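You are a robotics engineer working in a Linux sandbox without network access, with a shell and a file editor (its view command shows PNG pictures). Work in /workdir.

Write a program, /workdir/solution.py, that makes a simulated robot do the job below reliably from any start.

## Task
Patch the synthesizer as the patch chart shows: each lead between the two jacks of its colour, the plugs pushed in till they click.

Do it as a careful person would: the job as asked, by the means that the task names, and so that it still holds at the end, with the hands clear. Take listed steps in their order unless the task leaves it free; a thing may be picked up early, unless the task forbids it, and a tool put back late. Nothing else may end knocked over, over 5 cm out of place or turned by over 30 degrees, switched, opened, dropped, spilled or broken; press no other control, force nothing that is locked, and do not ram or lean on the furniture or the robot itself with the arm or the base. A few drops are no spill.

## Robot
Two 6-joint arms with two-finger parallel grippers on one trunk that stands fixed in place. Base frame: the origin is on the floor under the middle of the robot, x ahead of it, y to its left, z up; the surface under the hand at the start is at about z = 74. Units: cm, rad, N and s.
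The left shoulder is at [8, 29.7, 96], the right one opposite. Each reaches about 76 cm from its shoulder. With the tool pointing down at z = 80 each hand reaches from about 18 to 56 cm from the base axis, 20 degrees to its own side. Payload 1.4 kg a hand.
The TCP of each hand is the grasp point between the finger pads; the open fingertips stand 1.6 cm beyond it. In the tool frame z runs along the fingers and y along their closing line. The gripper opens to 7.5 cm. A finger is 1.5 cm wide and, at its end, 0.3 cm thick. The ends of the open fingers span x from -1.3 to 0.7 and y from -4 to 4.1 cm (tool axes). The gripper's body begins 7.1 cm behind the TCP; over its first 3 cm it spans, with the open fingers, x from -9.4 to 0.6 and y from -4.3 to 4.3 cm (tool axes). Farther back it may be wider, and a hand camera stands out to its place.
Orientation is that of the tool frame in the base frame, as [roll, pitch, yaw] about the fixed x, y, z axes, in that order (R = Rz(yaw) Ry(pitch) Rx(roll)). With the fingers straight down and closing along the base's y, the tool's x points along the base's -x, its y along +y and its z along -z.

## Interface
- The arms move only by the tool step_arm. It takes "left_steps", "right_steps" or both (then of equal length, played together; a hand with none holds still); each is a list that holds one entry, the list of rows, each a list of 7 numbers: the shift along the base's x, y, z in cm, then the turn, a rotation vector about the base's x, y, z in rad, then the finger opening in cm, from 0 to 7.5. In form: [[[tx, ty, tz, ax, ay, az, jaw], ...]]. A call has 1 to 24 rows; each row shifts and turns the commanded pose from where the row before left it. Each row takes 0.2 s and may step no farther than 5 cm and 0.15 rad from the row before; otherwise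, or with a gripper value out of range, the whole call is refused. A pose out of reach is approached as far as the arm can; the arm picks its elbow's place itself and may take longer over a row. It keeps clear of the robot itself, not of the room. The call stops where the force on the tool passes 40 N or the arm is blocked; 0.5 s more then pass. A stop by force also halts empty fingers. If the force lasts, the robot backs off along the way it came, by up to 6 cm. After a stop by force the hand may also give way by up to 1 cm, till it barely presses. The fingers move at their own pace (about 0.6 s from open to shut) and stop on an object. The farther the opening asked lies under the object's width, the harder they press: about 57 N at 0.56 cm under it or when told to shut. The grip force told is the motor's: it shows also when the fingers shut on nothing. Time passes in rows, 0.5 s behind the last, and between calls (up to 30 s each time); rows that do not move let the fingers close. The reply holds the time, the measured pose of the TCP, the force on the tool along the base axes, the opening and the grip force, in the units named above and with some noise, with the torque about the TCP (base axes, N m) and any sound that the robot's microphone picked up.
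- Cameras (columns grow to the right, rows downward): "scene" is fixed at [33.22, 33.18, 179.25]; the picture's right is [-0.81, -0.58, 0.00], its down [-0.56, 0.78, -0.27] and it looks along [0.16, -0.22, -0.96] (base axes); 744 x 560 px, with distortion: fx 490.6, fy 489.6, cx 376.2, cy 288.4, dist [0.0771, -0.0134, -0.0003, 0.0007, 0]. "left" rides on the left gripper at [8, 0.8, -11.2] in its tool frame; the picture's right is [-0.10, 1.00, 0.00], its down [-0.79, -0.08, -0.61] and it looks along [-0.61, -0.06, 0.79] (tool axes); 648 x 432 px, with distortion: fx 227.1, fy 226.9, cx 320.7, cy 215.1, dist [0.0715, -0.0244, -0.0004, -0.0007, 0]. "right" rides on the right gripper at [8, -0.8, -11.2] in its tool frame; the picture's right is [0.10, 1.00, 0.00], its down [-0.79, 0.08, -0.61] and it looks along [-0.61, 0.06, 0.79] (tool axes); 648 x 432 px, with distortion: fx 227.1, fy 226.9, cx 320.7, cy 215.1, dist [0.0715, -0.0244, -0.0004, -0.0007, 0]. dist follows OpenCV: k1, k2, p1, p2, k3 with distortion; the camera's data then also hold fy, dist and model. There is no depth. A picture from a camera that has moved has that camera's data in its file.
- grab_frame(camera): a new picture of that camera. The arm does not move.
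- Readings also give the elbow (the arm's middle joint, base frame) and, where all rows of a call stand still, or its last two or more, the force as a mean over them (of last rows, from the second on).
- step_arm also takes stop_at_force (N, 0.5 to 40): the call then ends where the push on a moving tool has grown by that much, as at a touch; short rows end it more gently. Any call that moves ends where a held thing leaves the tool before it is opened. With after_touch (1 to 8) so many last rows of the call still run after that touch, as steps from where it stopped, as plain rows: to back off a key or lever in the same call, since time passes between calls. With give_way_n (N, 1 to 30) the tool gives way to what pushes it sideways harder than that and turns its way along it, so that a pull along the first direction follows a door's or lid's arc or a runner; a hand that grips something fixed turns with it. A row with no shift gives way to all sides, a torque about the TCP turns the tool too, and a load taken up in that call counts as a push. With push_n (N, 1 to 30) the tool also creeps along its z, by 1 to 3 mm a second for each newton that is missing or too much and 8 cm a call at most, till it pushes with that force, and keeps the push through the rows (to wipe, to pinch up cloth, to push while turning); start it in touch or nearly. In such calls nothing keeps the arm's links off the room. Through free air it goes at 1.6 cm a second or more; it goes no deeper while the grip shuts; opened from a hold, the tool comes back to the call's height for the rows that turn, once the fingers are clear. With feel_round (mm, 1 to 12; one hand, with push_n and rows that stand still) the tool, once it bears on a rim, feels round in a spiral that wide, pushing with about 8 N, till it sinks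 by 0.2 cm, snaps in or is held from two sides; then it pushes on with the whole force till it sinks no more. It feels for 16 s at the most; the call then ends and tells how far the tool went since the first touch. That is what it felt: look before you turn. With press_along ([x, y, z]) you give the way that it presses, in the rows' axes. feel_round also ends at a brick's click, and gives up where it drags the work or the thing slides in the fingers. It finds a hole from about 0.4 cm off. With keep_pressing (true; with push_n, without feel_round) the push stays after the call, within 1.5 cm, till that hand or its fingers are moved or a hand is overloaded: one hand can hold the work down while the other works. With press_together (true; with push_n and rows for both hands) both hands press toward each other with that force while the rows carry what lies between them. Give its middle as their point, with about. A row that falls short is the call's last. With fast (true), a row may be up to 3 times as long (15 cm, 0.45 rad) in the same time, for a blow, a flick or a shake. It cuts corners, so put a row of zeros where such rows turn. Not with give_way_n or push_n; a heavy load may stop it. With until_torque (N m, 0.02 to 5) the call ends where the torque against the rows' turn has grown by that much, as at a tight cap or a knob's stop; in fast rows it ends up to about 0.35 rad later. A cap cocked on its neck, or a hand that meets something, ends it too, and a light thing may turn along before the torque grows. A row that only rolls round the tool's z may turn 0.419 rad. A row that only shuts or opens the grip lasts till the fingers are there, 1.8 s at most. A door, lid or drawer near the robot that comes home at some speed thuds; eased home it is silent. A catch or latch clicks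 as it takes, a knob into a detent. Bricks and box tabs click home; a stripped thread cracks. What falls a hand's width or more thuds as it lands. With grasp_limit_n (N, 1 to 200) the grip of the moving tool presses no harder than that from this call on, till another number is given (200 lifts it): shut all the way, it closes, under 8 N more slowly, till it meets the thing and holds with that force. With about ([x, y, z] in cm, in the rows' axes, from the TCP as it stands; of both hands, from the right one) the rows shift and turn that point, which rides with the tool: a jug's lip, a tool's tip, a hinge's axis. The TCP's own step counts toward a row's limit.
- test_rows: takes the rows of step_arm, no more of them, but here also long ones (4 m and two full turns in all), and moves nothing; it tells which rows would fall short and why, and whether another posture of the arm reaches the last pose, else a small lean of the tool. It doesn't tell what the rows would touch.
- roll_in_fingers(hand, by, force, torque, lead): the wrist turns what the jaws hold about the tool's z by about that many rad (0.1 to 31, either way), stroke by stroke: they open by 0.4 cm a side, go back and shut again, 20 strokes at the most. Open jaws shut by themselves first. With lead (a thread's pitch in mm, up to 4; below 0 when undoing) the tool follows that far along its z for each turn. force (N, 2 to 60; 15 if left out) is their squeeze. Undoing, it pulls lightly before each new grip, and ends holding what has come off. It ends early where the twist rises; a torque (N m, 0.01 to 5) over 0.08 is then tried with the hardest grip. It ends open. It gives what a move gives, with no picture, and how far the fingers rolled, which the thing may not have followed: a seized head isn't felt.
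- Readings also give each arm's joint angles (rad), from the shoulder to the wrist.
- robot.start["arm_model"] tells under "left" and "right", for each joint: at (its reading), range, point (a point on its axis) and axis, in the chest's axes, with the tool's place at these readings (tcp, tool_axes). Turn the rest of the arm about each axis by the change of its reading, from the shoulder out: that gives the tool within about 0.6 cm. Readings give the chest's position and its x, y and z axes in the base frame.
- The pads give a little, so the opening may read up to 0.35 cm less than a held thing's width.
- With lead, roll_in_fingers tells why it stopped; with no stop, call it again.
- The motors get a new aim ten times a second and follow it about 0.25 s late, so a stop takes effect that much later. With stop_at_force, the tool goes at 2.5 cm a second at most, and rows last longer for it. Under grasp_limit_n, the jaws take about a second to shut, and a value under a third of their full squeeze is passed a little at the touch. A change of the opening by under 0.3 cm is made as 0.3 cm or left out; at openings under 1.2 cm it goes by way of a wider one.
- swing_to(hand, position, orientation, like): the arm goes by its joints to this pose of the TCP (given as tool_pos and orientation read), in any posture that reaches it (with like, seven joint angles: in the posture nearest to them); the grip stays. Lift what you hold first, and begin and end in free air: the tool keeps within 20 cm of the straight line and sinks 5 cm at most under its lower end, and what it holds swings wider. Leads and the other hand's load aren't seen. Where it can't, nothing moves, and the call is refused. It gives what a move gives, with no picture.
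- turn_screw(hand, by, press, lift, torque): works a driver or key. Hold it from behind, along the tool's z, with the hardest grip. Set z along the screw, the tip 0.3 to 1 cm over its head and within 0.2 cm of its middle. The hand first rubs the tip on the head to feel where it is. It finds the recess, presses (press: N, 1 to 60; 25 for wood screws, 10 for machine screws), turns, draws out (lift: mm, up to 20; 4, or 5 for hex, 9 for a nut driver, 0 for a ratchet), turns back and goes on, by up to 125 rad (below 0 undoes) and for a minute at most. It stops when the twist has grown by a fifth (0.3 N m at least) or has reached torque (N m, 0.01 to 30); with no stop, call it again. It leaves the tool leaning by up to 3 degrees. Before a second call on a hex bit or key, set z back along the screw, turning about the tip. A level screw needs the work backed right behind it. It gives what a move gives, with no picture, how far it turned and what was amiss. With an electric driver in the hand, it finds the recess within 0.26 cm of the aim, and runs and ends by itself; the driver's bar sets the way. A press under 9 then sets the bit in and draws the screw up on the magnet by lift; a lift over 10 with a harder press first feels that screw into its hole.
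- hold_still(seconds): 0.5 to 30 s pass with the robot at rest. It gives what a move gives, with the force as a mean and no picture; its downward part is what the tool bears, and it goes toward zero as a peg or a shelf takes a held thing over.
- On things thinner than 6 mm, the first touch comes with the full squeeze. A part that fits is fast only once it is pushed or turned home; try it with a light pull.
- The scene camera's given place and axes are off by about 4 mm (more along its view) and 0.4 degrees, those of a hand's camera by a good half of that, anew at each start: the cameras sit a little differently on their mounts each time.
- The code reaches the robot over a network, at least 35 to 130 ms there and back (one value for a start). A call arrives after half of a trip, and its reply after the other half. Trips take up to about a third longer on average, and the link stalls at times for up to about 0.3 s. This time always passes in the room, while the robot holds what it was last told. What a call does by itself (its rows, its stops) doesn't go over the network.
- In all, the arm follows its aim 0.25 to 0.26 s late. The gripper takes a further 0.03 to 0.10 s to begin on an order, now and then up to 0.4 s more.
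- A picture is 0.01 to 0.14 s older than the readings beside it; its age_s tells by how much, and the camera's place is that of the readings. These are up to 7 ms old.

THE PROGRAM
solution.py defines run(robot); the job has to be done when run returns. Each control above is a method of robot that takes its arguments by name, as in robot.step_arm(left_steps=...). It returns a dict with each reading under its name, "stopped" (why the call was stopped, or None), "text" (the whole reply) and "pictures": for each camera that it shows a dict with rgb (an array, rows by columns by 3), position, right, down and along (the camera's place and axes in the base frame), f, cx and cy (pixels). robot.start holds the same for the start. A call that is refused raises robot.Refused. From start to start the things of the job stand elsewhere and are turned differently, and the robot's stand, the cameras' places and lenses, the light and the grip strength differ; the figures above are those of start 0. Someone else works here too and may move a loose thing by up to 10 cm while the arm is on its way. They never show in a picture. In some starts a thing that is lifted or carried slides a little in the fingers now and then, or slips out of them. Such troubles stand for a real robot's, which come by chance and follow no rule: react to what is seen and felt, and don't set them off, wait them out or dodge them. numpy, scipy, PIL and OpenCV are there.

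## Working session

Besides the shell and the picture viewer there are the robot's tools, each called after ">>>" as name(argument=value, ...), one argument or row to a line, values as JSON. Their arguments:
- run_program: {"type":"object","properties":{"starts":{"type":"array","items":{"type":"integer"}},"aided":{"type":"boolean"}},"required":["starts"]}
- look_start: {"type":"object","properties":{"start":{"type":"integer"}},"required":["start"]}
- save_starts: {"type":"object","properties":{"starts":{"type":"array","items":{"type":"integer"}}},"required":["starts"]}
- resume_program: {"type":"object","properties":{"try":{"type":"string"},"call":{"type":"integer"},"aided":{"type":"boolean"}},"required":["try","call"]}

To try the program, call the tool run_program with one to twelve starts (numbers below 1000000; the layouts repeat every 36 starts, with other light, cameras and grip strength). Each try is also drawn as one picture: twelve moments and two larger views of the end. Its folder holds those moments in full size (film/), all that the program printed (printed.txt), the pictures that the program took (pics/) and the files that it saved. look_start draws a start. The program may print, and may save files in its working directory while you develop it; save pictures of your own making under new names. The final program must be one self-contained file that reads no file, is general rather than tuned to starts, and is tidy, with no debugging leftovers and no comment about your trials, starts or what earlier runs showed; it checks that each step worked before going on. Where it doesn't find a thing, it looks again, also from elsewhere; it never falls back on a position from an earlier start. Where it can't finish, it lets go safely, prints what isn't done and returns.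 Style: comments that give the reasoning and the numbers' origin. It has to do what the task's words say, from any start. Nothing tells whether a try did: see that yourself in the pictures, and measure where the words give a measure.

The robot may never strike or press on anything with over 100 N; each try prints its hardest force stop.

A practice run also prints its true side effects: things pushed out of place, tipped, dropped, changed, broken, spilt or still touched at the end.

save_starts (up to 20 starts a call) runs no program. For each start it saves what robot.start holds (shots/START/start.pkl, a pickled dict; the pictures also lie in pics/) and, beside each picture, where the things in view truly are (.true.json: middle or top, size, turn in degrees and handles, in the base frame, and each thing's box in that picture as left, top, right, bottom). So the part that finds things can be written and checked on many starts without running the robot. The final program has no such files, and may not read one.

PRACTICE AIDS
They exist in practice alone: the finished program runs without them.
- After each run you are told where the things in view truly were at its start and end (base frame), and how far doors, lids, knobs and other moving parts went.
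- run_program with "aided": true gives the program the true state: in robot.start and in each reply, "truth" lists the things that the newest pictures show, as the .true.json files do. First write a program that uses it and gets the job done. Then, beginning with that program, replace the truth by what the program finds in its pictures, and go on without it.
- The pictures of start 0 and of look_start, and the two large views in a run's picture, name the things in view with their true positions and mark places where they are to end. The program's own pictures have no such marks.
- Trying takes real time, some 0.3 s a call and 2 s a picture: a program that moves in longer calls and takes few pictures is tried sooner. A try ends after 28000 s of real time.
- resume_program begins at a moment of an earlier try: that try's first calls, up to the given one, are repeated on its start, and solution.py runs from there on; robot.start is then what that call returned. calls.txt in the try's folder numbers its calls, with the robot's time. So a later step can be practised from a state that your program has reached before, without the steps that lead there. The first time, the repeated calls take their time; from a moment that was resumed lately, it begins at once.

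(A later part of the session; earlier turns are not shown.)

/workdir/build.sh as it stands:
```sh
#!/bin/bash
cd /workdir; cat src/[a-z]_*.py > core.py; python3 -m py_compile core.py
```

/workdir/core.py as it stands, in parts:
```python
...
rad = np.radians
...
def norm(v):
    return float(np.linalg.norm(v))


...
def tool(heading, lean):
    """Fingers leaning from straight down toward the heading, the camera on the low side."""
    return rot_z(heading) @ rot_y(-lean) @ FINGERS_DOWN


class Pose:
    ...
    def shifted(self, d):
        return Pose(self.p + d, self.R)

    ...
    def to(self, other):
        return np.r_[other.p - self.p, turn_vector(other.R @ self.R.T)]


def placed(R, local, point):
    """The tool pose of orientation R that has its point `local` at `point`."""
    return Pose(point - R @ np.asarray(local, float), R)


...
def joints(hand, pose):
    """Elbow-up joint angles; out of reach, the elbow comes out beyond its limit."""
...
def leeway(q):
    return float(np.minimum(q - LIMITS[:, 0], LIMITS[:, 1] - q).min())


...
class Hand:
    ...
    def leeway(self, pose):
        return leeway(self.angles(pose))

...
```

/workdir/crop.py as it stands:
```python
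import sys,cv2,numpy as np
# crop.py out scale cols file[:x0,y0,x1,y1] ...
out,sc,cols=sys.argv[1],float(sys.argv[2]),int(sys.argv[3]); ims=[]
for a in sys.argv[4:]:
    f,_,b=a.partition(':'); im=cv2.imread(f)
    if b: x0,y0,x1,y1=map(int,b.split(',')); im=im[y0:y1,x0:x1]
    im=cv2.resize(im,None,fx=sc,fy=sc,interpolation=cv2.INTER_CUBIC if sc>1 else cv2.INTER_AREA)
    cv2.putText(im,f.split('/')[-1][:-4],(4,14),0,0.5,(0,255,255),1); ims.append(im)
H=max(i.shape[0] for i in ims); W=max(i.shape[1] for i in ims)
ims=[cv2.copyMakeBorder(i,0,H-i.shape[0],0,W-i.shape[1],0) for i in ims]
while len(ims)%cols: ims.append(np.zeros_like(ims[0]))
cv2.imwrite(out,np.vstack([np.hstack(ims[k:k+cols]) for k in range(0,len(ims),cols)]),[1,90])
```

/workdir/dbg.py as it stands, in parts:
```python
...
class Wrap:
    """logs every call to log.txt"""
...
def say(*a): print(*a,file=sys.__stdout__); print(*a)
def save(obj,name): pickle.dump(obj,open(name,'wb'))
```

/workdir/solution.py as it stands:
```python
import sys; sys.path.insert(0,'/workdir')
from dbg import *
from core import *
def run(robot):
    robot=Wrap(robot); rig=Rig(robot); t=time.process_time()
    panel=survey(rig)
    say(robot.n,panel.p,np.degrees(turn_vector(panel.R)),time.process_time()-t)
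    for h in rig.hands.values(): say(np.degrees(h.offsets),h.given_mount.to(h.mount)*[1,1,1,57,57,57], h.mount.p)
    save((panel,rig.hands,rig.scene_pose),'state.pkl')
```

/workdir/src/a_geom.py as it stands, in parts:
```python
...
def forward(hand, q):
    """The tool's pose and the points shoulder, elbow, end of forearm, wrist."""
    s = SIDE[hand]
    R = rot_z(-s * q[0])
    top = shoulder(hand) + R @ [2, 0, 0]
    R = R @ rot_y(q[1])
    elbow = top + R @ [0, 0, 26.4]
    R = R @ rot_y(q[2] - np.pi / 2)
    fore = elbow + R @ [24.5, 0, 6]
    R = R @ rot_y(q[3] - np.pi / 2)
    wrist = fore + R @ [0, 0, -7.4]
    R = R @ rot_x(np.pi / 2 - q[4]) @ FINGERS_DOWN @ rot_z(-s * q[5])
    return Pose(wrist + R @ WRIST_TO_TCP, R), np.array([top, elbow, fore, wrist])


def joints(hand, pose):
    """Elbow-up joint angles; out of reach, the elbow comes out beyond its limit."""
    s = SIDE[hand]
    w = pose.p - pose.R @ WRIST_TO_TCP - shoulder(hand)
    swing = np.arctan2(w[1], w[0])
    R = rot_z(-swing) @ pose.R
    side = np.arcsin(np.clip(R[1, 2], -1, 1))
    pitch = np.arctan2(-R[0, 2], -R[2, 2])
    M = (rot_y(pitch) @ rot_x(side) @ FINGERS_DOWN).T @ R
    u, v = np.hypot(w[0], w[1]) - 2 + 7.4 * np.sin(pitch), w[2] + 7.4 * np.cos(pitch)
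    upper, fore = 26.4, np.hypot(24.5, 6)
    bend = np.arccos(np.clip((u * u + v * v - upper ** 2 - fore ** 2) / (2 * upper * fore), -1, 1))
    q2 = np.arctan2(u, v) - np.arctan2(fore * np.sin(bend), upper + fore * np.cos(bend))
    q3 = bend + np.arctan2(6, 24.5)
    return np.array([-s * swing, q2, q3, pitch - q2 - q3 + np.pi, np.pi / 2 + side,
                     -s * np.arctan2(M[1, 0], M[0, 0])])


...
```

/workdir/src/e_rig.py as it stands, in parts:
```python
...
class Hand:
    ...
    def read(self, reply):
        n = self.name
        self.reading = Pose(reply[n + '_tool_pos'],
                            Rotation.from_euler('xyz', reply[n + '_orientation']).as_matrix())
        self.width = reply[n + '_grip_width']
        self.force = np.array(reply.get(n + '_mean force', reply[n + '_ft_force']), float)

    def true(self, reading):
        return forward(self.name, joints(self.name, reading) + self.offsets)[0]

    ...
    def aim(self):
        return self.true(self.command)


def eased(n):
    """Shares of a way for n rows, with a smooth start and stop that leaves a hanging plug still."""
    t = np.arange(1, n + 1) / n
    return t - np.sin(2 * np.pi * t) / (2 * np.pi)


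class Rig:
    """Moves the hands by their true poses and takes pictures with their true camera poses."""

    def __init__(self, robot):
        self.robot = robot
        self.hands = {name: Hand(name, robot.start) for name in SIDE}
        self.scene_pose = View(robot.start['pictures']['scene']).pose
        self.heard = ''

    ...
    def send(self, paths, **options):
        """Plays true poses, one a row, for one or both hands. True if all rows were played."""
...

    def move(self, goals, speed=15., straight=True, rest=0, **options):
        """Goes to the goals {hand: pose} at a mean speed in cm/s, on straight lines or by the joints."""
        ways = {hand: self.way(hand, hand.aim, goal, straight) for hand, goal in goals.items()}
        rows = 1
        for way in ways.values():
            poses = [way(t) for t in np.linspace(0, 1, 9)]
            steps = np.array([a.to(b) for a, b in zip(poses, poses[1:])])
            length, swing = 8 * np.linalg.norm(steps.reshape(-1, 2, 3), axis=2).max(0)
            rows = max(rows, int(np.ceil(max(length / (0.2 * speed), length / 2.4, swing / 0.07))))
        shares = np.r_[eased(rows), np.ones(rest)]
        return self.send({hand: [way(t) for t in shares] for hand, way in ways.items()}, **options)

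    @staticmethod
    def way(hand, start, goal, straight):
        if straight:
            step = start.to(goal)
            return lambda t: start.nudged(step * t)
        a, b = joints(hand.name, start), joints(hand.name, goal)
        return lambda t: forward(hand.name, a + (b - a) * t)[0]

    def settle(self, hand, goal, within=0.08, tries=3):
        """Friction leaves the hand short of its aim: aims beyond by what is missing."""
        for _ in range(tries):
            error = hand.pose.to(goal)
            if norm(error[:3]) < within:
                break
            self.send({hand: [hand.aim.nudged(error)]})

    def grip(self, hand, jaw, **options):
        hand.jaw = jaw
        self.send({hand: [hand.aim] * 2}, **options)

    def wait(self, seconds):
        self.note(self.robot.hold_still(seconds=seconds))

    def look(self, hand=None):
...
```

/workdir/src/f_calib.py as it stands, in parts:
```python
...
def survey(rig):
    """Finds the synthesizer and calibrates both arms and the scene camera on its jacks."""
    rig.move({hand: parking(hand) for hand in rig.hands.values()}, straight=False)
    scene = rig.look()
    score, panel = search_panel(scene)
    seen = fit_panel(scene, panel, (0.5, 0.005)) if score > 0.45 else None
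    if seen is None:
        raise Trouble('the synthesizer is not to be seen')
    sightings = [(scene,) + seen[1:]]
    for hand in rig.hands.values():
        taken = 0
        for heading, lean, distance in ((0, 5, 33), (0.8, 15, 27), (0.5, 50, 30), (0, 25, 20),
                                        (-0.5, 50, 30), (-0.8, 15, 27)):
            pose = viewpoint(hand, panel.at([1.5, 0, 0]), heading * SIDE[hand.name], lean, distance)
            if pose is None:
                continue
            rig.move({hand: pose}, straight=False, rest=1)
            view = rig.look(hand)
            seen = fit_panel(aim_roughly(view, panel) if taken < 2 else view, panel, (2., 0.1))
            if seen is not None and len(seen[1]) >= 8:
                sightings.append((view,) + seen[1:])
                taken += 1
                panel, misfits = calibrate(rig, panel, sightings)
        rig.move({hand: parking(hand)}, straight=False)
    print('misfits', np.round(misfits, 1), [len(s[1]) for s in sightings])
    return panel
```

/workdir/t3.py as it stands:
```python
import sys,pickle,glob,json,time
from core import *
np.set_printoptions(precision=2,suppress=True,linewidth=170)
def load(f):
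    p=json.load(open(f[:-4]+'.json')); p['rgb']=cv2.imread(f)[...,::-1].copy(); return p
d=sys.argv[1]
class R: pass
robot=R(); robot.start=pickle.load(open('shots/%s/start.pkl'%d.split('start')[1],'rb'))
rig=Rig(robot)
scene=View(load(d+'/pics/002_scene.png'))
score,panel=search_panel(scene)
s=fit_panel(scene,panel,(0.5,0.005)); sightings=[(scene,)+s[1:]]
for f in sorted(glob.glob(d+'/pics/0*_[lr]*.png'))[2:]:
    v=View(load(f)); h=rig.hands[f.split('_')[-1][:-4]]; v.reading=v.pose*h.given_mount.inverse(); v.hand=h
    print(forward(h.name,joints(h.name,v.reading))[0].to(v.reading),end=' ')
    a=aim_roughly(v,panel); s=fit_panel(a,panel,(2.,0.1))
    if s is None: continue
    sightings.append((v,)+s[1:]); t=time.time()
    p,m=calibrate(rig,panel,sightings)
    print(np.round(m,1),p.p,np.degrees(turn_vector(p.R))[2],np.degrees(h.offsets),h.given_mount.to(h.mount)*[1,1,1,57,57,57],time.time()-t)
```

```bash
cd /workdir; cat kin.py | head -60; python3 - <<'E'
import pickle
s=pickle.load(open('shots/0/start.pkl','rb'))
for h in ('left','right'):
    print(h,s['arm_model'][h])
E
```

```text
import numpy as np
from scipy.spatial.transform import Rotation as Rot
def rv(v): return Rot.from_rotvec(v).as_matrix()
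def unit(v): v=np.asarray(v,float); return v/np.linalg.norm(v)
def fk(m,q,chest=(0,0,96)):
    R=np.eye(3); t=np.zeros(3); pts=[]
    for p,a,q0,qq in zip(m['point'],m['axis'],m['at'],q):
        p=np.array(p); pts.append(R@p+t)
        if not any(a): continue
        Ri=rv(unit(a)*(qq-q0)); t=t+R@(p-Ri@p); R=R@Ri
    return R@np.array(m['tcp'])+t+chest, R@np.array(m['tool_axes']).T, np.array(pts)+chest
LIM=np.array([[-2.58,3.02],[-1.536,2.059],[0.035,3.054],[-1.536,1.536],[0.035,3.107],[-2.059,2.059]])
SIDE={'left':1,'right':-1}
def Rz(a): return rv([0,0,a])
def Ry(a): return rv([0,a,0])
def Rx(a): return rv([a,0,0])
DOWN=np.diag([-1.,1,-1])
def ik(h,p,R):
    s=SIDE[h]
    W=p-4.4*R[:,0]-16.63*R[:,2]
    psi=np.arctan2(W[1]-30*s,W[0]-6); r=np.hypot(W[1]-30*s,W[0]-6)-2
    Rp=Rz(-psi)@R; z=Rp[:,2]
    a5=-np.arcsin(np.clip(z[1],-1,1)); phi=np.arctan2(-z[0],-z[2])
    M=(Ry(phi)@Rx(-a5)@DOWN).T@Rp
    a6=np.arctan2(M[1,0],M[0,0])
    u,v=r+7.4*np.sin(phi),W[2]-96+7.4*np.cos(phi)
    L1,L2=26.4,np.hypot(24.5,6); D=np.hypot(u,v)
    c=(D*D-L1*L1-L2*L2)/(2*L1*L2)
    if abs(c)>1: return None
    bend=np.arccos(c)
    q2=np.arctan2(u,v)-np.arctan2(L2*np.sin(bend),L1+L2*np.cos(bend))
    q3=bend+np.arctan2(6,24.5)
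    q4=phi-q2-q3+np.pi
    return np.array([-s*psi,q2,q3,q4,np.pi/2-a5,-s*a6])
def margin(h,p,R):
    q=ik(h,np.asarray(p,float),R)
    if q is None: return -1
    return min(np.minimum(q-LIM[:,0],LIM[:,1]-q).min(),q[2]-0.5)
def tool(yaw,lean=0):
    # yaw: heading of the tool's -x (away from the camera); lean>0: camera goes down, fingers point along the heading
    return Rz(yaw)@Ry(-lean)@DOWN
def chain(h,q):
    # returns tool p,R and joint axes, points
    s=SIDE[h]; A=[];O=[]
    R=Rz(-s*q[0]); o=np.array([6,30.*s,96]); A.append(np.array([0,0,-s*1.])); O.append(o)
    o=o+R@[2,0,0]; A.append(R[:,1]); O.append(o); R=R@Ry(q[1])
    o=o+R@[0,0,26.4]; A.append(R[:,1]); O.append(o); R=R@Ry(q[2]-np.pi/2)
    o=o+R@[24.5,0,6]; A.append(R[:,1]); O.append(o); R=R@Ry(q[3]-np.pi/2)
    o=o+R@[0,0,-7.4]; A.append(-R[:,0]); O.append(o); R=R@Rx(np.pi/2-q[4])@DOWN
    A.append(-s*R[:,2]); O.append(o); R=R@Rz(-s*q[5])
    return o+R@[4.4,0,16.63],R,np.array(A),np.array(O)
left {'at': [0.16493, 0.08552, 0.0, 1.58022, 1.46904, 1.57708, 0.16371], 'range': [[-2.58309, 3.01942], [-1.53589, 2.05949], [0.0, 0.0], [0.03491, 3.05433], [-1.53589, 1.53589], [0.03491, 3.10669], [-2.05949, 2.05949]], 'point': [[6.0, 30.0, -4.09], [7.97, 29.67, 0.0], [7.97, 29.67, 0.0], [10.2, 29.3, 26.3], [34.81, 25.2, 29.96], [38.76, 24.55, 22.58], [34.89, 25.21, 19.03]], 'axis': [[0.0, 0.0, -1.0], [0.1641, 0.9864, 0.0], [0.0, 0.0, 0.0], [0.1641, 0.9864, 0.0], [0.1641, 0.9864, 0.0], [0.9864, -0.1641, 0.0069], [-0.0078, -0.0051, 1.0]], 'slides': [False, False, False, False, False, False, False], 'tcp': [30.6, 25.29, 5.89], 'tool_axes': [[-1.0, 0.0011, -0.0078], [0.0011, 1.0, 0.0051], [0.0078, 0.0051, -1.0]]}
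right {'at': [0.75904, 0.27611, 0.0, 1.51879, 1.34408, 1.57062, 0.75712], 'range': [[-2.58309, 3.01942], [-1.53589, 2.05949], [0.0, 0.0], [0.03491, 3.05433], [-1.53589, 1.53589], [0.03491, 3.10669], [-2.05949, 2.05949]], 'point': [[6.0, -30.0, -4.09], [7.45, -28.62, 0.0], [7.45, -28.62, 0.0], [12.67, -23.67, 25.4], [30.97, -6.31, 25.8], [33.85, -3.58, 18.41], [30.99, -6.29, 14.87]], 'axis': [[0.0, 0.0, 1.0], [-0.6882, 0.7255, 0.0], [0.0, 0.0, 0.0], [-0.6882, 0.7255, 0.0], [-0.6882, 0.7255, 0.0], [-0.7255, -0.6882, -0.0024], [0.0017, 0.0017, -1.0]], 'slides': [False, False, False, False, False, False, False], 'tcp': [26.61, -6.28, 1.76], 'tool_axes': [[-1.0, -0.002, -0.0017], [-0.002, 1.0, 0.0017], [0.0017, 0.0017, -1.0]]}
```

```bash
cd /workdir; sed -i 's|R = R @ rot_x(np.pi / 2 - q\[4\]) @ FINGERS_DOWN|R = R @ rot_x(s * (q[4] - np.pi / 2)) @ FINGERS_DOWN|; s|np.pi / 2 + side,|np.pi / 2 + s * side,|' src/a_geom.py; ./build.sh; python3 t3.py runs/009_start0;  python3 t3.py runs/009_start1
```

```text
[-0.  0.  0.  0.  0. -0.] [0.1 0.2] [46.6   0.32 79.1 ] -7.5932510296798155 [ 0.65  0.62  0.28  2.01  3.81 -2.94] [-0.03 -0.01  0.01 -0.02  0.02  0.02] 0.06113028526306152
[ 0.  0.  0. -0. -0.  0.] [0.1 0.1 0.2] [46.61  0.46 79.09] -7.637921217173817 [ 0.57  0.67  0.22  2.28  3.68 -3.07] [-0.09  0.06 -0.   -0.11 -0.04 -0.01] 0.10442709922790527
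[ 0. -0.  0. -0. -0.  0.] [0.1 0.7 1.  1.1] [46.34  1.08 79.18] -7.859847376679174 [-0.23  0.45  0.34  2.71  2.89 -4.12] [ 0.18  0.14 -0.01 -0.09 -0.12 -0.02] 0.17705368995666504
[ 0.  0. -0. -0. -0. -0.] [0.1 1.6 1.1 1.1 0.7] [46.26  1.   79.21] -7.803561957449865 [ 0.1  -0.02  0.74  2.84  3.07 -3.8 ] [-0.01  0.07  0.12 -0.09 -0.06 -0.01] 0.15720796585083008
[ 0.  0. -0. -0. -0. -0.] [0.1 1.7 1.  1.2 0.4 0.5] [46.28  0.97 79.16] -7.79265653680262 [ 0.14 -0.01  0.77  2.83  3.04 -3.78] [-0.06  0.12  0.17 -0.05 -0.   -0.02] 0.17127370834350586
[-0. -0. -0.  0.  0. -0.] [0.1 1.7 1.  1.3 0.7 1.1 1.9] [46.26  0.86 79.13] -7.766928785216929 [ 0.12  0.15  0.54  2.87  3.06 -3.72] [-0.03  0.02  0.14 -0.1   0.08  0.01] 0.25462865829467773
[ 0.  0.  0. -0.  0.  0.] [0.1 1.7 1.  1.3 0.7 1.1 1.9 0.2] [46.21  0.8  79.13] -7.856644823213327 [ 0.05  0.3   0.15  1.56 -2.22 -2.05] [-0.02 -0.01  0.   -0.01  0.01 -0.01] 0.24213147163391113
[-0.  0.  0. -0.  0.  0.] [0.1 1.7 1.  1.3 0.7 1.1 1.9 0.3 0.3] [46.22  0.81 79.12] -7.822506371980558 [-0.1   0.46  0.05  1.59 -2.44 -2.19] [-0.04 -0.02 -0.01  0.04  0.01 -0.  ] 0.24611663818359375
[0. 0. 0. 0. 0. 0.] [0.1 1.6 1.  1.3 0.7 1.  1.9 0.3 0.2 0.3] [46.15  0.68 79.12] -7.821454522100433 [-0.41  0.72 -0.46  2.08 -2.78 -2.48] [ 0.06  0.02  0.    0.07 -0.05 -0.02] 0.22255420684814453
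[ 0.  0.  0.  0. -0.  0.] [0.1 1.7 0.9 1.2 0.7 1.1 1.9 0.8 0.5 0.7 0.9] [46.12  0.66 79.17] -7.9023628811081705 [-0.12  0.34 -0.1   2.11 -2.49 -2.21] [-0.05  0.04  0.11  0.1   0.01 -0.02] 0.3417782783508301
[ 0.  0.  0.  0. -0. -0.] [0.1 1.7 0.9 1.2 0.6 1.1 1.9 0.8 0.5 0.8 0.9 0.3] [46.19  0.73 79.18] -7.761281188197497 [-0.13  0.22 -0.03  1.95 -2.53 -2.39] [-0.08  0.08  0.16  0.17  0.09 -0.04] 0.44501233100891113
[ 0.  0.  0. -0. -0.  0.] [0.1 1.6 1.  1.3 0.7 1.  1.8 0.7 1.  0.5 1.4 0.7 1. ] [46.13  0.65 79.08] -7.799811169410664 [-0.27  0.09  0.14  1.81 -2.61 -2.46] [ 0.04  0.15  0.22  0.28  0.18 -0.06] 0.4768829345703125
[-0. -0.  0. -0. -0.  0.] [0.1 0.3] [ 42.13 -17.42  79.13] -1.5931855099578802 [ 1.89  0.05  0.03 -4.24  2.18 -0.4 ] [ 0.06 -0.04  0.02 -0.02 -0.03  0.02] 0.07584452629089355
[ 0. -0.  0. -0. -0.  0.] [0.1 0.3 0.7] [ 42.6  -17.54  79.12] -1.7092332642253536 [ 1.72  0.13  0.34 -4.68  2.14 -0.76] [-0.11  0.09  0.05 -0.1  -0.23 -0.03] 0.07670736312866211
[-0. -0.  0.  0.  0. -0.] [0.1 0.2 0.2 0.8] [ 43.09 -17.22  79.11] -1.9746377904384413 [ 0.95  0.08  0.13 -4.44  1.75 -1.7 ] [-0.07  0.08  0.2  -0.02 -0.35 -0.02] 0.15902209281921387
[-0. -0.  0. -0. -0.  0.] [0.1 0.3 0.3 0.8 0.3] [ 43.04 -17.25  79.12] -1.9327474315522246 [ 1.15 -0.07  0.26 -4.43  1.94 -1.54] [-0.09  0.08  0.27 -0.04 -0.29 -0.02] 0.18983697891235352
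[-0.  0.  0.  0.  0. -0.] [0.1 0.6 0.7 0.7 0.7 0.8] [ 43.39 -17.34  79.05] -2.0146552989795774 [ 1.02 -0.1   0.12 -4.46  1.75 -1.82] [-0.21  0.19  0.54 -0.04 -0.21 -0.05] 0.1739954948425293
[ 0. -0.  0. -0.  0.  0.] [0.1 0.3 0.7 0.7 0.7 1.4 1.2] [ 43.38 -17.33  78.96] -2.024807680836467 [ 1.   -0.17  0.27 -4.64  1.79 -1.85] [-0.14  0.16  0.59 -0.07 -0.1  -0.04] 0.24940919876098633
[ 0.  0.  0.  0.  0. -0.] [0.1 0.3 0.7 0.6 0.7 1.4 1.2 0.2] [ 43.18 -17.46  78.95] -2.2154972125140864 [-1.31  0.46 -0.08 -1.88 -1.56 -0.06] [-0.05 -0.03  0.01 -0.01  0.01  0.01] 0.32929015159606934
[-0.  0.  0.  0.  0.  0.] [0.1 0.3 0.6 0.6 0.7 1.4 1.2 0.4 0.3] [ 42.97 -17.6   78.95] -2.442470810840715 [-2.2   0.66 -0.36 -1.19 -1.82 -0.72] [-0.12  0.2   0.09 -0.15 -0.07 -0.06] 0.3631114959716797
[-0.  0.  0. -0.  0. -0.] [0.1 0.3 0.6 0.7 0.7 1.2 1.3 0.3 0.5 0.9] [ 42.36 -18.17  78.95] -2.8738337866700676 [-3.46  0.41  0.33 -0.87 -2.45 -1.58] [ 0.06  0.22 -0.08 -0.3  -0.27 -0.07] 0.4200406074523926
[ 0.  0.  0.  0. -0.  0.] [0.1 0.4 0.6 0.7 0.7 1.3 1.3 1.9 0.5 0.6 1.2] [ 42.45 -18.09  79.03] -2.857629792481353 [-3.28 -0.16  0.68 -0.81 -2.52 -1.54] [-0.16  0.45  0.04 -0.1  -0.26 -0.11] 0.5758633613586426
[ 0.  0.  0.  0. -0.  0.] [0.1 0.3 0.6 0.7 0.7 1.3 1.2 2.4 0.8 0.9 1.  0.7] [ 42.49 -18.02  78.9 ] -2.819174252791021 [-3.29 -0.16  0.75 -0.86 -2.83 -1.58] [-0.18  0.43  0.16  0.   -0.4  -0.1 ] 0.37444567680358887
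[-0.  0.  0.  0.  0. -0.] [0.1 0.3 0.7 0.6 0.6 1.2 1.1 2.  0.7 1.1 1.3 1.4 1.5] [ 42.41 -18.06  78.78] -2.8644948787940074 [-3.39 -0.18  0.95 -1.06 -2.82 -1.61] [-0.12  0.45  0.18  0.05 -0.3  -0.11] 0.4535858631134033
```

```bash
cd /workdir; ls runs/007_start0/pics runs/007_start0/film | tr '\n' ' '; cat runs/007_start0/solution.py; cat runs/005_start0/solution.py; python3 - <<'E'
import json
print(open('/workdir/shots/0/pics/000_scene.true.json').read()[:2500])
E
```

```text
runs/007_start0/film: 00_16s.png 01_25s.png 02_25s.png 03_31s.png 04_31s.png 05_31s.png 06_35s.png 07_35s.png 08_37s.png 09_39s.png 10_39s.png 11_39s.png  runs/007_start0/pics: 031_left.json 031_left.png 033_left.json 033_left.png 036_left.json 036_left.png 037_scene.json 037_scene.png 039_right.json 039_right.png 040_scene.json 040_scene.png 042_scene.json 042_scene.png 044_right.json 044_right.png 045_scene.json 045_scene.png 046_left.json 046_left.png import sys; sys.path.insert(0,'/workdir')
from dev import *
rad=np.radians
def low(d,name,cam='left',k=0):
    r=d.r.grab_frame(camera=cam)
    P=[t for t in r['truth'] if t['name']==name]; P.sort(key=lambda t:t['centre'][2]); print(P[k]); return np.array(P[k]['centre'])
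def run(robot):
    d=Dev(robot)
    d.mv('right',[34,2,127],tool(rad(55),rad(75)),speed=1)
    R=tool(rad(-45),rad(90)); z=R[:,2]; hd=unit([z[0],z[1],0])
    c=np.array([34.5,-0.3,93.3])
    g=c+[0,0,-2.4]
    p=g-R@np.array([-0.3,0,0.3])
    print(ik('left',p,R))
    d.mv('left',p-8*hd,R,6.0); c=low(d,'pink plug')
    d.mv('left',p,speed=1); low(d,'pink plug')
    d.mv('left',jaw=0,settle=3); low(d,'pink plug'); d.pic('scene')
    # tilt the rear away from the right hand and lower the other plug on that side
    R2=rv(hd*rad(-30))@R
    print(R2@[-1,0,0])
    d.go({'left':(p+[0,0,6],R2,None),'right':([46,6,108],tool(rad(45),rad(60)),None)},speed=1.5); d.pic('right','scene')
    d.mv('right',jaw=3,settle=2); d.pic('scene')
    d.mv('right',[34,-14,108],tool(rad(45),rad(20)),3.0); d.pic('right','scene'); c=low(d,'pink plug',k=1)
import sys; sys.path.insert(0,'/workdir')
from dev import *
rad=np.radians
def run(robot):
    d=Dev(robot)
    # pink plug at 37.7,-22.1 pointing +y ; barrel centre about 0.9 behind the centre
    R=tool(rad(90),0)
    d.go({'right':([37.7,-23,84],R,3.0),'left':([30,22,100],tool(rad(-50),rad(40)),7.5)})
    d.pic('right','scene')
    d.mv('right',[37.7,-23,78.5]); d.pic('right')
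    d.mv('right',[37.7,-23,75.9],speed=1); d.pic('right')
    d.mv('right',jaw=0,settle=3); d.pic('right')
    d.mv('right',[37.7,-23,84],speed=2); d.pic('right','scene')
    d.mv('right',[35,-20,95],speed=2); d.pic('right','scene','left')
    d.go({'right':([32,-12,112],tool(rad(60),rad(45)),None),'left':([28,10,92],tool(rad(-70),rad(50)),7.5)},speed=2); d.pic('right','scene','left')
    d.wait(1); d.pic('left'); d.wait(3); d.pic('left')
{"time_s": 0.0, "things": [{"name": "red patch lead", "centre": [48.6, -35.2, 74.3], "corners": [[46.0, -29.4, 74.7], [46.4, -39.6, 74.2], [52.4, -38.1, 74.2], [50.2, -29.1, 74.7]], "top_z": 74.7, "box": [473, 131, 511, 171]}, {"name": "red plug", "centre": [45.8, -26.0, 74.7], "size": [1.4, 1.4, 7.2], "yaw": -27.0, "tilt": 90, "foot_top_z": [74.0, 75.4], "box": [472, 170, 490, 195]}, {"name": "red plug", "centre": [49.9, -25.7, 74.7], "size": [1.4, 1.4, 7.2], "yaw": -56.0, "tilt": 90, "foot_top_z": [74.0, 75.4], "box": [457, 162, 473, 187]}, {"name": "yellow patch lead", "centre": [42.4, 32.2, 74.3], "corners": [[38.8, 26.3, 74.7], [42.9, 25.3, 74.7], [45.2, 37.1, 74.2], [42.3, 37.6, 74.2]], "top_z": 74.7, "box": [320, 370, 375, 421]}, {"name": "yellow plug", "centre": [38.0, 23.0, 74.7], "size": [1.4, 1.4, 7.2], "yaw": -39.0, "tilt": 90, "foot_top_z": [74.0, 75.4]}, {"name": "yellow plug", "centre": [42.0, 22.0, 74.7], "size": [1.4, 1.4, 7.2], "yaw": -95.0, "tilt": 90, "foot_top_z": [74.0, 75.4]}, {"name": "green patch lead", "centre": [67.8, -30.3, 74.3], "corners": [[64.1, -24.6, 74.7], [67.8, -35.9, 74.2], [70.5, -35.0, 74.2], [68.2, -23.5, 74.7]], "top_z": 74.7, "box": [396, 103, 428, 146]}, {"name": "green plug", "centre": [63.2, -21.3, 74.7], "size": [1.4, 1.4, 7.2], "yaw": -14.0, "tilt": 90, "foot_top_z": [74.0, 75.4], "box": [402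, 146, 414, 172]}, {"name": "green plug", "centre": [67.3, -20.2, 74.7], "size": [1.4, 1.4, 7.2], "yaw": -57.0, "tilt": 90, "foot_top_z": [74.0, 75.4], "box": [385, 141, 397, 168]}, {"name": "blue patch lead", "centre": [27.7, 27.2, 74.3], "corners": [[25.6, 32.1, 74.2], [26.1, 20.6, 74.7], [30.3, 20.9, 74.7], [28.6, 32.3, 74.2]], "top_z": 74.7, "box": [398, 412, 435, 448]}, {"name": "blue plug", "centre": [26.3, 17.2, 74.7], "size": [1.4, 1.4, 7.2], "yaw": -74.0, "tilt": 90, "foot_top_z": [74.0, 75.4]}, {"name": "blue plug", "centre": [30.5, 17.5, 74.7], "size": [1.4, 1.4, 7.2], "yaw": -17.0, "tilt": 90, "foot_top_z": [74.0, 75.4]}, {"name": "pink patch lead", "centre": [39.9, -32.1, 74.3], "corners": [[37.7, -25.5, 74.7], [38.5, -37.2, 74.2], [41.7, -37.1, 74.2], [41.9, -25.5, 74.7]], "top_z": 74.7, "box": [501, 156, 533, 182]}, {"name": "pink plug", "centre": [37.7, -22.1, 74.7], "size": [1.4, 1.4, 7.2], "yaw": -26.0, "tilt": 90, "foot_top_z": [74.0, 75.4]}, {"name": "pink plug", "centre": [41.9, -22.1, 74.7], "size": [1.4, 1.4, 7.2], "yaw": -30.0, "tilt": 90, "foot_top_z": [74.0, 75.4]}, {"name": "purple patch lead", 
```

View /workdir/runs/007_start0/film.png

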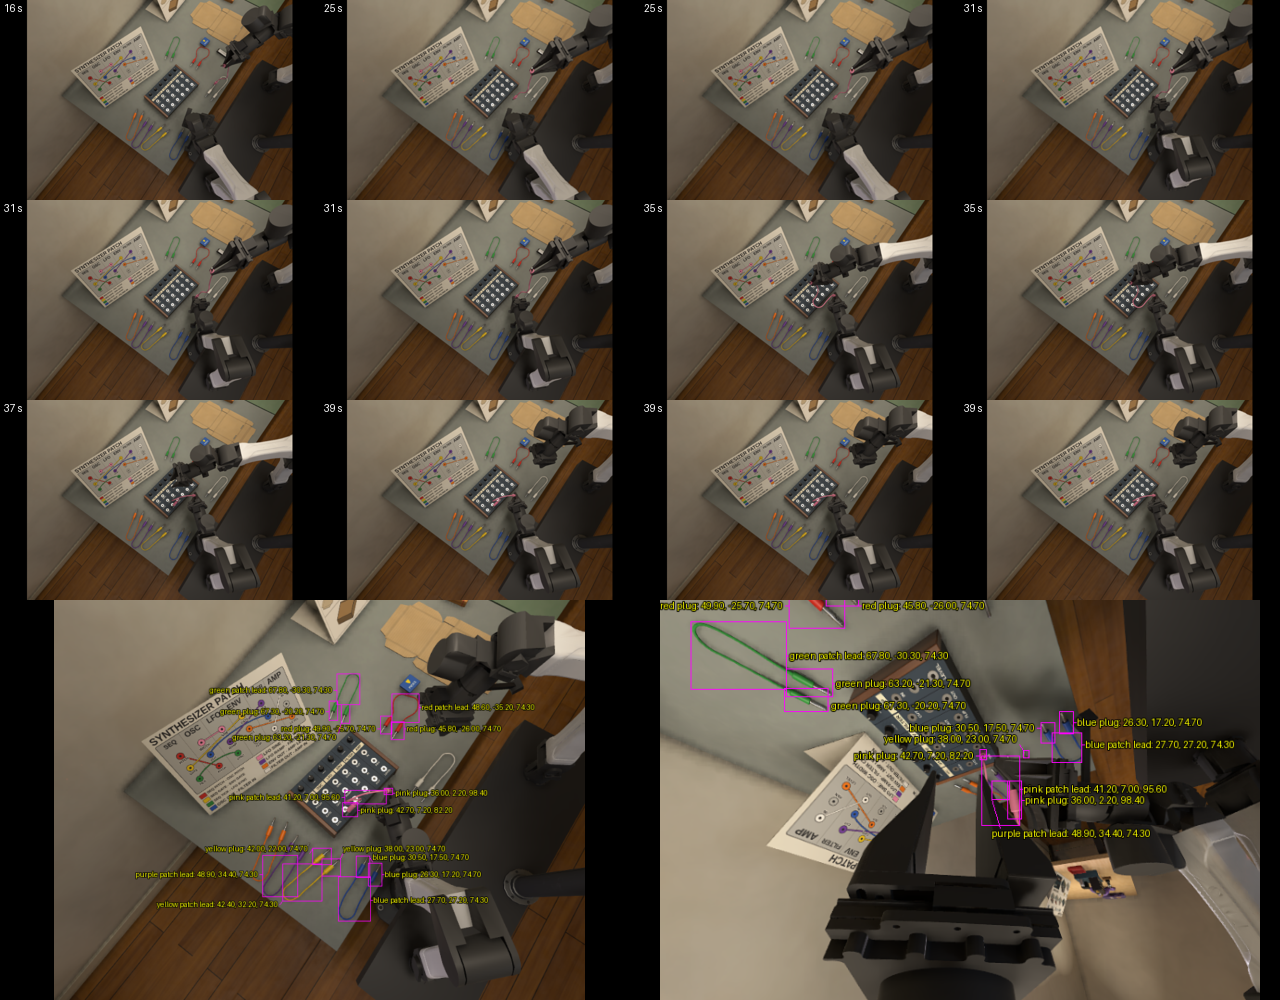

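```bash
cd /workdir; cat > t4.py <<'E'
from core import *
np.set_printoptions(precision=2,suppress=True,linewidth=170)
def lw(h,p,R): return leeway(joints(h,Pose(p,R)))
for z in (95,104,112):
  print('z',z)
  for x in (32,36,40,44):
    for y in (-8,0,8):
      a=[lw('left',[x,y,z],tool(rad(h),rad(90))) for h in (-30,-45,-60,-75)]
      b=[lw('right',[x,y,z+4.5],tool(rad(45),rad(l))) for l in (-5,5,15,25)]
      c=[lw('right',[x,y,z+30],tool(rad(45),rad(l))) for l in (45,60,90,120)]
      print(x,y,np.array(a),np.array(b),np.array(c))
E
python3 t4.py
```

```text
z 95
32 -8 [0.28 0.25 0.24 0.27] [-0.06  0.17  0.39  0.61] [-0.23  0.41  0.95  0.58]
32 0 [0.18 0.16 0.17 0.19] [-0.43  0.03  0.32  0.58] [-0.21  0.42  1.15  0.63]
32 8 [0.02 0.01 0.07 0.16] [-0.37 -0.25  0.09  0.46] [-0.21 -0.21  1.21  0.53]
36 -8 [0.31 0.28 0.29 0.32] [-0.17  0.1   0.35  0.59] [-0.21  0.42  1.07  0.64]
36 0 [0.2  0.19 0.2  0.24] [-0.41 -0.12  0.25  0.55] [-0.21  0.32  1.24  0.59]
36 8 [0.13 0.14 0.16 0.2 ] [-0.36 -0.23 -0.21  0.4 ] [-0.21 -0.21  1.14  0.54]
40 -8 [0.35 0.33 0.34 0.38] [-0.42 -0.    0.29  0.56] [-0.21  0.39  1.18  0.57]
40 0 [0.24 0.23 0.25 0.3 ] [-0.38 -0.26  0.14  0.49] [-0.21  0.04  1.24  0.56]
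40 8 [0.17 0.18 0.2  0.26] [-0.34 -0.21 -0.21  0.17] [-0.21 -0.21  1.05  0.55]
44 -8 [0.4  0.38 0.4  0.45] [-0.39 -0.27  0.19  0.5 ] [-0.21  0.1   1.12  0.52]
44 0 [0.29 0.28 0.31 0.37] [-0.36 -0.23 -0.21  0.4 ] [-0.21 -0.21  1.14  0.54]
44 8 [0.21 0.22 0.26 0.33] [-0.32 -0.21 -0.21 -0.21] [-0.21 -0.21  0.94  0.56]
z 104
32 -8 [0.71 0.63 0.62 0.67] [-0.64 -0.3  -0.01  0.24] [-0.28 -0.21  0.95  0.94]
32 0 [0.45 0.4  0.41 0.49] [-0.57 -0.45 -0.23  0.17] [-0.21 -0.21  0.85  0.98]
32 8 [0.26 0.25 0.29 0.38] [-0.5  -0.38 -0.26 -0.21] [-0.21 -0.21  0.64  0.89]
36 -8 [0.71 0.71 0.71 0.72] [-0.6  -0.49 -0.09  0.21] [-0.24 -0.21  0.9   1.  ]
36 0 [0.52 0.49 0.52 0.61] [-0.54 -0.42 -0.3   0.1 ] [-0.21 -0.21  0.78  0.95]
36 8 [0.33 0.33 0.4  0.45] [-0.48 -0.36 -0.23 -0.21] [-0.21 -0.21  0.54  0.9 ]
40 -8 [0.73 0.72 0.72 0.74] [-0.56 -0.45 -0.33  0.14] [-0.21 -0.21  0.81  0.93]
40 0 [0.61 0.59 0.64 0.66] [-0.51 -0.39 -0.26 -0.21] [-0.21 -0.21  0.68  0.92]
40 8 [0.42 0.44 0.52 0.42] [-0.46 -0.33 -0.21 -0.21] [-0.21 -0.21  0.4   0.91]
44 -8 [0.75 0.74 0.75 0.78] [-0.52 -0.41 -0.29 -0.  ] [-0.21 -0.21  0.7   0.88]
44 0 [0.71 0.71 0.71 0.61] [-0.48 -0.36 -0.23 -0.21] [-0.21 -0.21  0.54  0.9 ]
44 8 [0.54 0.57 0.66 0.4 ] [-0.44 -0.31 -0.21 -0.21] [-0.21 -0.21  0.18  0.92]
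z 112
32 -8 [0.85 0.86 0.84 0.89] [-0.74 -0.63 -0.51 -0.27] [-0.32 -0.21  0.09  1.07]
32 0 [0.7  0.66 0.67 0.73] [-0.67 -0.55 -0.43 -0.31] [-0.24 -0.21 -0.21  1.12]
32 8 [0.55 0.55 0.58 0.49] [-0.6  -0.48 -0.36 -0.23] [-0.21 -0.21 -0.21  0.93]
36 -8 [0.97 0.93 0.93 0.93] [-0.7  -0.58 -0.47 -0.35] [-0.28 -0.21 -0.21  1.18]
36 0 [0.76 0.73 0.76 0.72] [-0.64 -0.52 -0.4  -0.27] [-0.21 -0.21 -0.21  1.06]
36 8 [0.61 0.61 0.66 0.45] [-0.58 -0.45 -0.33 -0.21] [-0.21 -0.21 -0.21  0.85]
40 -8 [1.06 1.02 1.04 0.86] [-0.66 -0.54 -0.43 -0.31] [-0.24 -0.21 -0.21  1.1 ]
40 0 [0.83 0.82 0.86 0.66] [-0.61 -0.48 -0.36 -0.23] [-0.21 -0.21 -0.21  0.97]
40 8 [0.68 0.69 0.76 0.42] [-0.55 -0.43 -0.3  -0.21] [-0.21 -0.21 -0.21  0.74]
44 -8 [1.07 1.06 1.07 0.8 ] [-0.62 -0.5  -0.38 -0.26] [-0.21 -0.21 -0.21  1.  ]
44 0 [0.93 0.93 0.97 0.61] [-0.58 -0.45 -0.33 -0.21] [-0.21 -0.21 -0.21  0.85]
44 8 [0.77 0.8  0.73 0.4 ] [-0.53 -0.4  -0.27 -0.21] [-0.21 -0.21 -0.21  0.6 ]
```

```bash
cd /workdir; cat >> t3.py <<'E'
pickle.dump((p,{n:(h.offsets,h.mount) for n,h in rig.hands.items()},rig.scene_pose),open('cal%s.pkl'%d.split('start')[1],'wb'))
E
python3 t3.py runs/009_start0 | tail -1; python3 t3.py runs/009_start1 | tail -1
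python3 - <<'E'
import re
s=open('/workdir/src/e_rig.py').read()
old=s[s.index("    def move(self, goals"):s.index("    @staticmethod\n    def way")]
new='''    def move(self, goals, speed=20., straight=True, gently=False, **options):
        """Goes to the goals {hand: pose} at a mean speed in cm/s, on straight lines or by the joints.
        Gently, each call starts and stops smoothly and lasts three swings of a hanging plug."""
        ways = {hand: self.way(hand, hand.aim, goal, straight) for hand, goal in goals.items()}
        peak, rows = 2. if gently else 1.3, 1
        for way in ways.values():
            poses = [way(t) for t in np.linspace(0, 1, 9)]
            steps = np.array([a.to(b) for a, b in zip(poses, poses[1:])])
            length, swing = 8 * np.linalg.norm(steps.reshape(-1, 2, 3), axis=2).max(0)
            rows = max(rows, int(np.ceil(max(length / (0.2 * speed), peak * length / 4.8, peak * swing / 0.14))))
        calls = -(-rows // 24)
        rows = max(-(-rows // calls), 18 if gently else 1)
        shares = np.cumsum(pace(rows, gently))
        return all(self.send({hand: [way((k + t) / calls) for t in shares] for hand, way in ways.items()},
                             **options) for k in range(calls))

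'''
s=s.replace(old,new)
old=s[s.index("def eased(n)"):s.index("class Rig")]
new='''def pace(rows, gently):
    """Each row's share of a way, less at the start and the stop."""
    t = (np.arange(rows) + .5) / rows
    speed = np.sin(np.pi * t) ** 2 if gently else np.minimum(1, 4.5 * np.minimum(t, 1 - t))
    return speed / speed.sum()


'''
s=s.replace(old,new)
open('/workdir/src/e_rig.py','w').write(s)
s=open('/workdir/src/f_calib.py').read()
s=s.replace("straight=False, rest=1","straight=False")
open('/workdir/src/f_calib.py','w').write(s)
E
cat >> dbg.py <<'E'
def state(rig,robot,name,*more):
    save((robot.n,{n:{k:v for k,v in h.__dict__.items()} for n,h in rig.hands.items()},rig.scene_pose,more),name+'.pkl'); print('STATE',name,robot.n)
def restore(robot,f):
    import core
    n,hs,sp,more=pickle.load(open(f,'rb'))
    rig=object.__new__(core.Rig); rig.robot=robot; rig.scene_pose=sp; rig.hands={}; robot.n=n
    for k,d in hs.items(): h=object.__new__(core.Hand); h.__dict__=d; rig.hands[k]=h
    return (rig,)+more
def precal(rig,k):
    p,hs,rig.scene_pose=pickle.load(open(f'/workdir/cal{k}.pkl','rb'))
    for n,(o,m) in hs.items(): rig.hands[n].offsets,rig.hands[n].mount=o,m
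    return p
def plugs(robot,colour):
    return sorted([np.array(t['centre']) for t in robot.truth if t['name']==colour+' plug'],key=lambda c:c[2])
E
./build.sh
cat > solution.py <<'E'
import sys; sys.path.insert(0,'/workdir')
from dbg import *
from core import *
def run(robot):
    robot=Wrap(robot); rig=Rig(robot); panel=precal(rig,0); L,R=rig.hands['left'],rig.hands['right']
    # pick
    g=placed(tool(rad(90),0),[-0.3,0,1.1],np.array([37.7,-23,74.7])); R.jaw=3; L.jaw=7.5
    rig.move({R:g.shifted([0,0,7]),L:Pose([30,20,108],tool(rad(-45),rad(80)))},straight=False); rig.settle(R,g.shifted([0,0,7])); rig.look(R); say(plugs(robot,'pink'))
    rig.move({R:R.aim.shifted([0,0,-7])},speed=6); rig.grip(R,0); say('w',R.width)
    rig.move({R:g.shifted([-3,0,22])},gently=True,speed=8); rig.look(R)
    S=np.array([42,-3,107.])
    top=Pose(S+[0,0,35],tool(rad(45),rad(90)))
    rig.move({R:top},gently=True,straight=False)
    RH=tool(rad(-45),rad(90))
    c=placed(RH,[0.7,0,0.6],S)
    rig.move({L:c.shifted(-10*RH[:,2])},straight=False)
    for k in range(4):
        rig.look(L); say(robot.t,plugs(robot,'pink')); rig.wait(0.5)
    state(rig,robot,'hang',panel)
E
```

```text
[ 0.  0.  0. -0. -0.  0.] [0.1 1.6 1.  1.3 0.7 1.  1.8 0.7 1.  0.5 1.4 0.7 1. ] [46.13  0.65 79.08] -7.799811169410664 [-0.27  0.09  0.14  1.81 -2.61 -2.46] [ 0.04  0.15  0.22  0.28  0.18 -0.06] 0.6807334423065186
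[-0.  0.  0.  0.  0. -0.] [0.1 0.3 0.7 0.6 0.6 1.2 1.1 2.  0.7 1.1 1.3 1.4 1.5] [ 42.41 -18.06  78.78] -2.8644948787940074 [-3.39 -0.18  0.95 -1.06 -2.82 -1.61] [-0.12  0.45  0.18  0.05 -0.3  -0.11] 0.5482776165008545
```

>>> run_program(
  starts=[0],
  aided=true,
)

```text
start 0: the program ran to its end; ended at 27 s after 17 calls; force stops 0; side effects: patch pink plug a is still touched; picture: runs/010_start0/film.png
truly, at the start (base frame, cm): red patch lead middle [48.6, -35.2, 74.3]; red plug middle [45.8, -26.0, 74.7], turned -27.0 degrees; red plug middle [49.9, -25.7, 74.7], turned -56.0 degrees; yellow patch lead middle [42.4, 32.2, 74.3]; yellow plug middle [38.0, 23.0, 74.7], turned -39.0 degrees; yellow plug middle [42.0, 22.0, 74.7], turned -95.0 degrees; green patch lead middle [67.8, -30.3, 74.3]; green plug middle [63.2, -21.3, 74.7], turned -14.0 degrees; green plug middle [67.3, -20.2, 74.7], turned -57.0 degrees; blue patch lead middle [27.7, 27.2, 74.3]; blue plug middle [26.3, 17.2, 74.7], turned -74.0 degrees; blue plug middle [30.5, 17.5, 74.7], turned -17.0 degrees; pink patch lead middle [39.9, -32.1, 74.3]; pink plug middle [37.7, -22.1, 74.7], turned -26.0 degrees; pink plug middle [41.9, -22.1, 74.7], turned -30.0 degrees; purple patch lead middle [48.9, 34.4, 74.3]
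truly, at the end (base frame, cm): red patch lead middle [48.6, -35.2, 74.3]; red plug middle [45.8, -26.0, 74.7], turned -27.0 degrees; red plug middle [49.9, -25.7, 74.7], turned -56.0 degrees; yellow patch lead middle [42.4, 32.2, 74.3]; yellow plug middle [38.0, 23.0, 74.7], turned -39.0 degrees; yellow plug middle [42.0, 22.0, 74.7], turned -95.0 degrees; green patch lead middle [67.8, -30.3, 74.3]; green plug middle [63.2, -21.3, 74.7], turned -14.0 degrees; green plug middle [67.3, -20.2, 74.7], turned -57.0 degrees; blue patch lead middle [27.7, 27.2, 74.3]; blue plug middle [26.3, 17.2, 74.7], turned -74.0 degrees; blue plug middle [30.5, 17.5, 74.7], turned -17.0 degrees; pink patch lead middle [42.3, -2.9, 124.2]; pink plug middle [42.6, -3.4, 141.0], turned -126.0 degrees; pink plug middle [43.5, -3.5, 107.5], turned -121.0 degrees; purple patch lead middle [48.9, 34.4, 74.3]
[array([ 37.7, -22.1,  74.7]), array([ 41.9, -22.1,  74.7])]
w 1.25
22.0 [array([ 43.5,  -3.5, 107.5]), array([ 42.6,  -3.4, 140.9])]
23.2 [array([ 43.5,  -3.5, 107.5]), array([ 42.6,  -3.4, 141. ])]
24.4 [array([ 43.5,  -3.5, 107.5]), array([ 42.6,  -3.4, 141. ])]
25.6 [array([ 43.5,  -3.5, 107.5]), array([ 42.6,  -3.4, 141. ])]
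```

```bash
cd /workdir; cat runs/010_start0/log.txt | cut -c1-200; ls runs/010_start0/pics/*.png; python3 crop.py v/a.jpg 1 2 $(ls runs/010_start0/pics/*.png | tail -6 | head -4)
```

```text
  #1 3.8 l:[29.7, 19.29, 109.31] F[1.9, -0.7, 3.1] w7.49 r:[38.59, -23.5, 83.05] F[3.6, 2.8, -0.4] w3.04  
  #2 grab_frame {'camera': 'right'}
[array([ 37.7, -22.1,  74.7]), array([ 41.9, -22.1,  74.7])]
  #3 5.7 r:[38.59, -23.55, 76.04] F[0.0, 0.5, 2.0] w3.04  
  #4 7.1 r:[38.57, -23.53, 76.01] F[-0.7, 0.0, 1.0] w1.25  
w 1.25
  #5 11.3 r:[35.49, -23.51, 97.94] F[1.1, -0.5, -1.3] w1.25  
  #6 grab_frame {'camera': 'right'}
  #7 15.8 r:[46.01, -11.04, 116.5] F[-0.4, -0.5, -0.7] w1.25  
  #8 20.0 r:[41.54, -3.78, 140.53] F[-0.3, -1.4, -1.0] w1.25  
  #9 22.0 l:[34.05, 3.83, 109.3] F[-0.3, 0.0, 3.0] w7.49  
  #10 grab_frame {'camera': 'left'}
22.0 [array([ 43.5,  -3.5, 107.5]), array([ 42.6,  -3.4, 140.9])]
  #11 23.2 l:[34.04, 3.81, 109.3] F[-0.7, 0.8, 0.6] w7.49 r:[41.55, -3.77, 140.58] F[-0.4, -0.9, -1.2] w1.25 {'seconds': 0.5} 
  #12 grab_frame {'camera': 'left'}
23.2 [array([ 43.5,  -3.5, 107.5]), array([ 42.6,  -3.4, 141. ])]
  #13 24.4 l:[34.04, 3.81, 109.29] F[-0.6, 0.4, 1.3] w7.49 r:[41.55, -3.77, 140.58] F[-0.6, -1.2, -1.0] w1.25 {'seconds': 0.5} 
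  #14 grab_frame {'camera': 'left'}
24.4 [array([ 43.5,  -3.5, 107.5]), array([ 42.6,  -3.4, 141. ])]
  #15 25.6 l:[34.04, 3.81, 109.29] F[0.8, -0.2, 0.8] w7.49 r:[41.55, -3.77, 140.58] F[-1.6, -0.7, -0.8] w1.25 {'seconds': 0.5} 
  #16 grab_frame {'camera': 'left'}
25.6 [array([ 43.5,  -3.5, 107.5]), array([ 42.6,  -3.4, 141. ])]
  #17 26.8 l:[34.04, 3.81, 109.28] F[0.6, 0.2, 1.5] w7.49 r:[41.55, -3.76, 140.58] F[0.2, -1.8, -1.3] w1.25 {'seconds': 0.5} 
STATE hang 17
runs/010_start0/pics/000_left.png
runs/010_start0/pics/000_right.png
runs/010_start0/pics/000_scene.png
runs/010_start0/pics/002_right.png
runs/010_start0/pics/008_right.png
runs/010_start0/pics/013_left.png
runs/010_start0/pics/015_left.png
runs/010_start0/pics/017_left.png
runs/010_start0/pics/020_left.png
```

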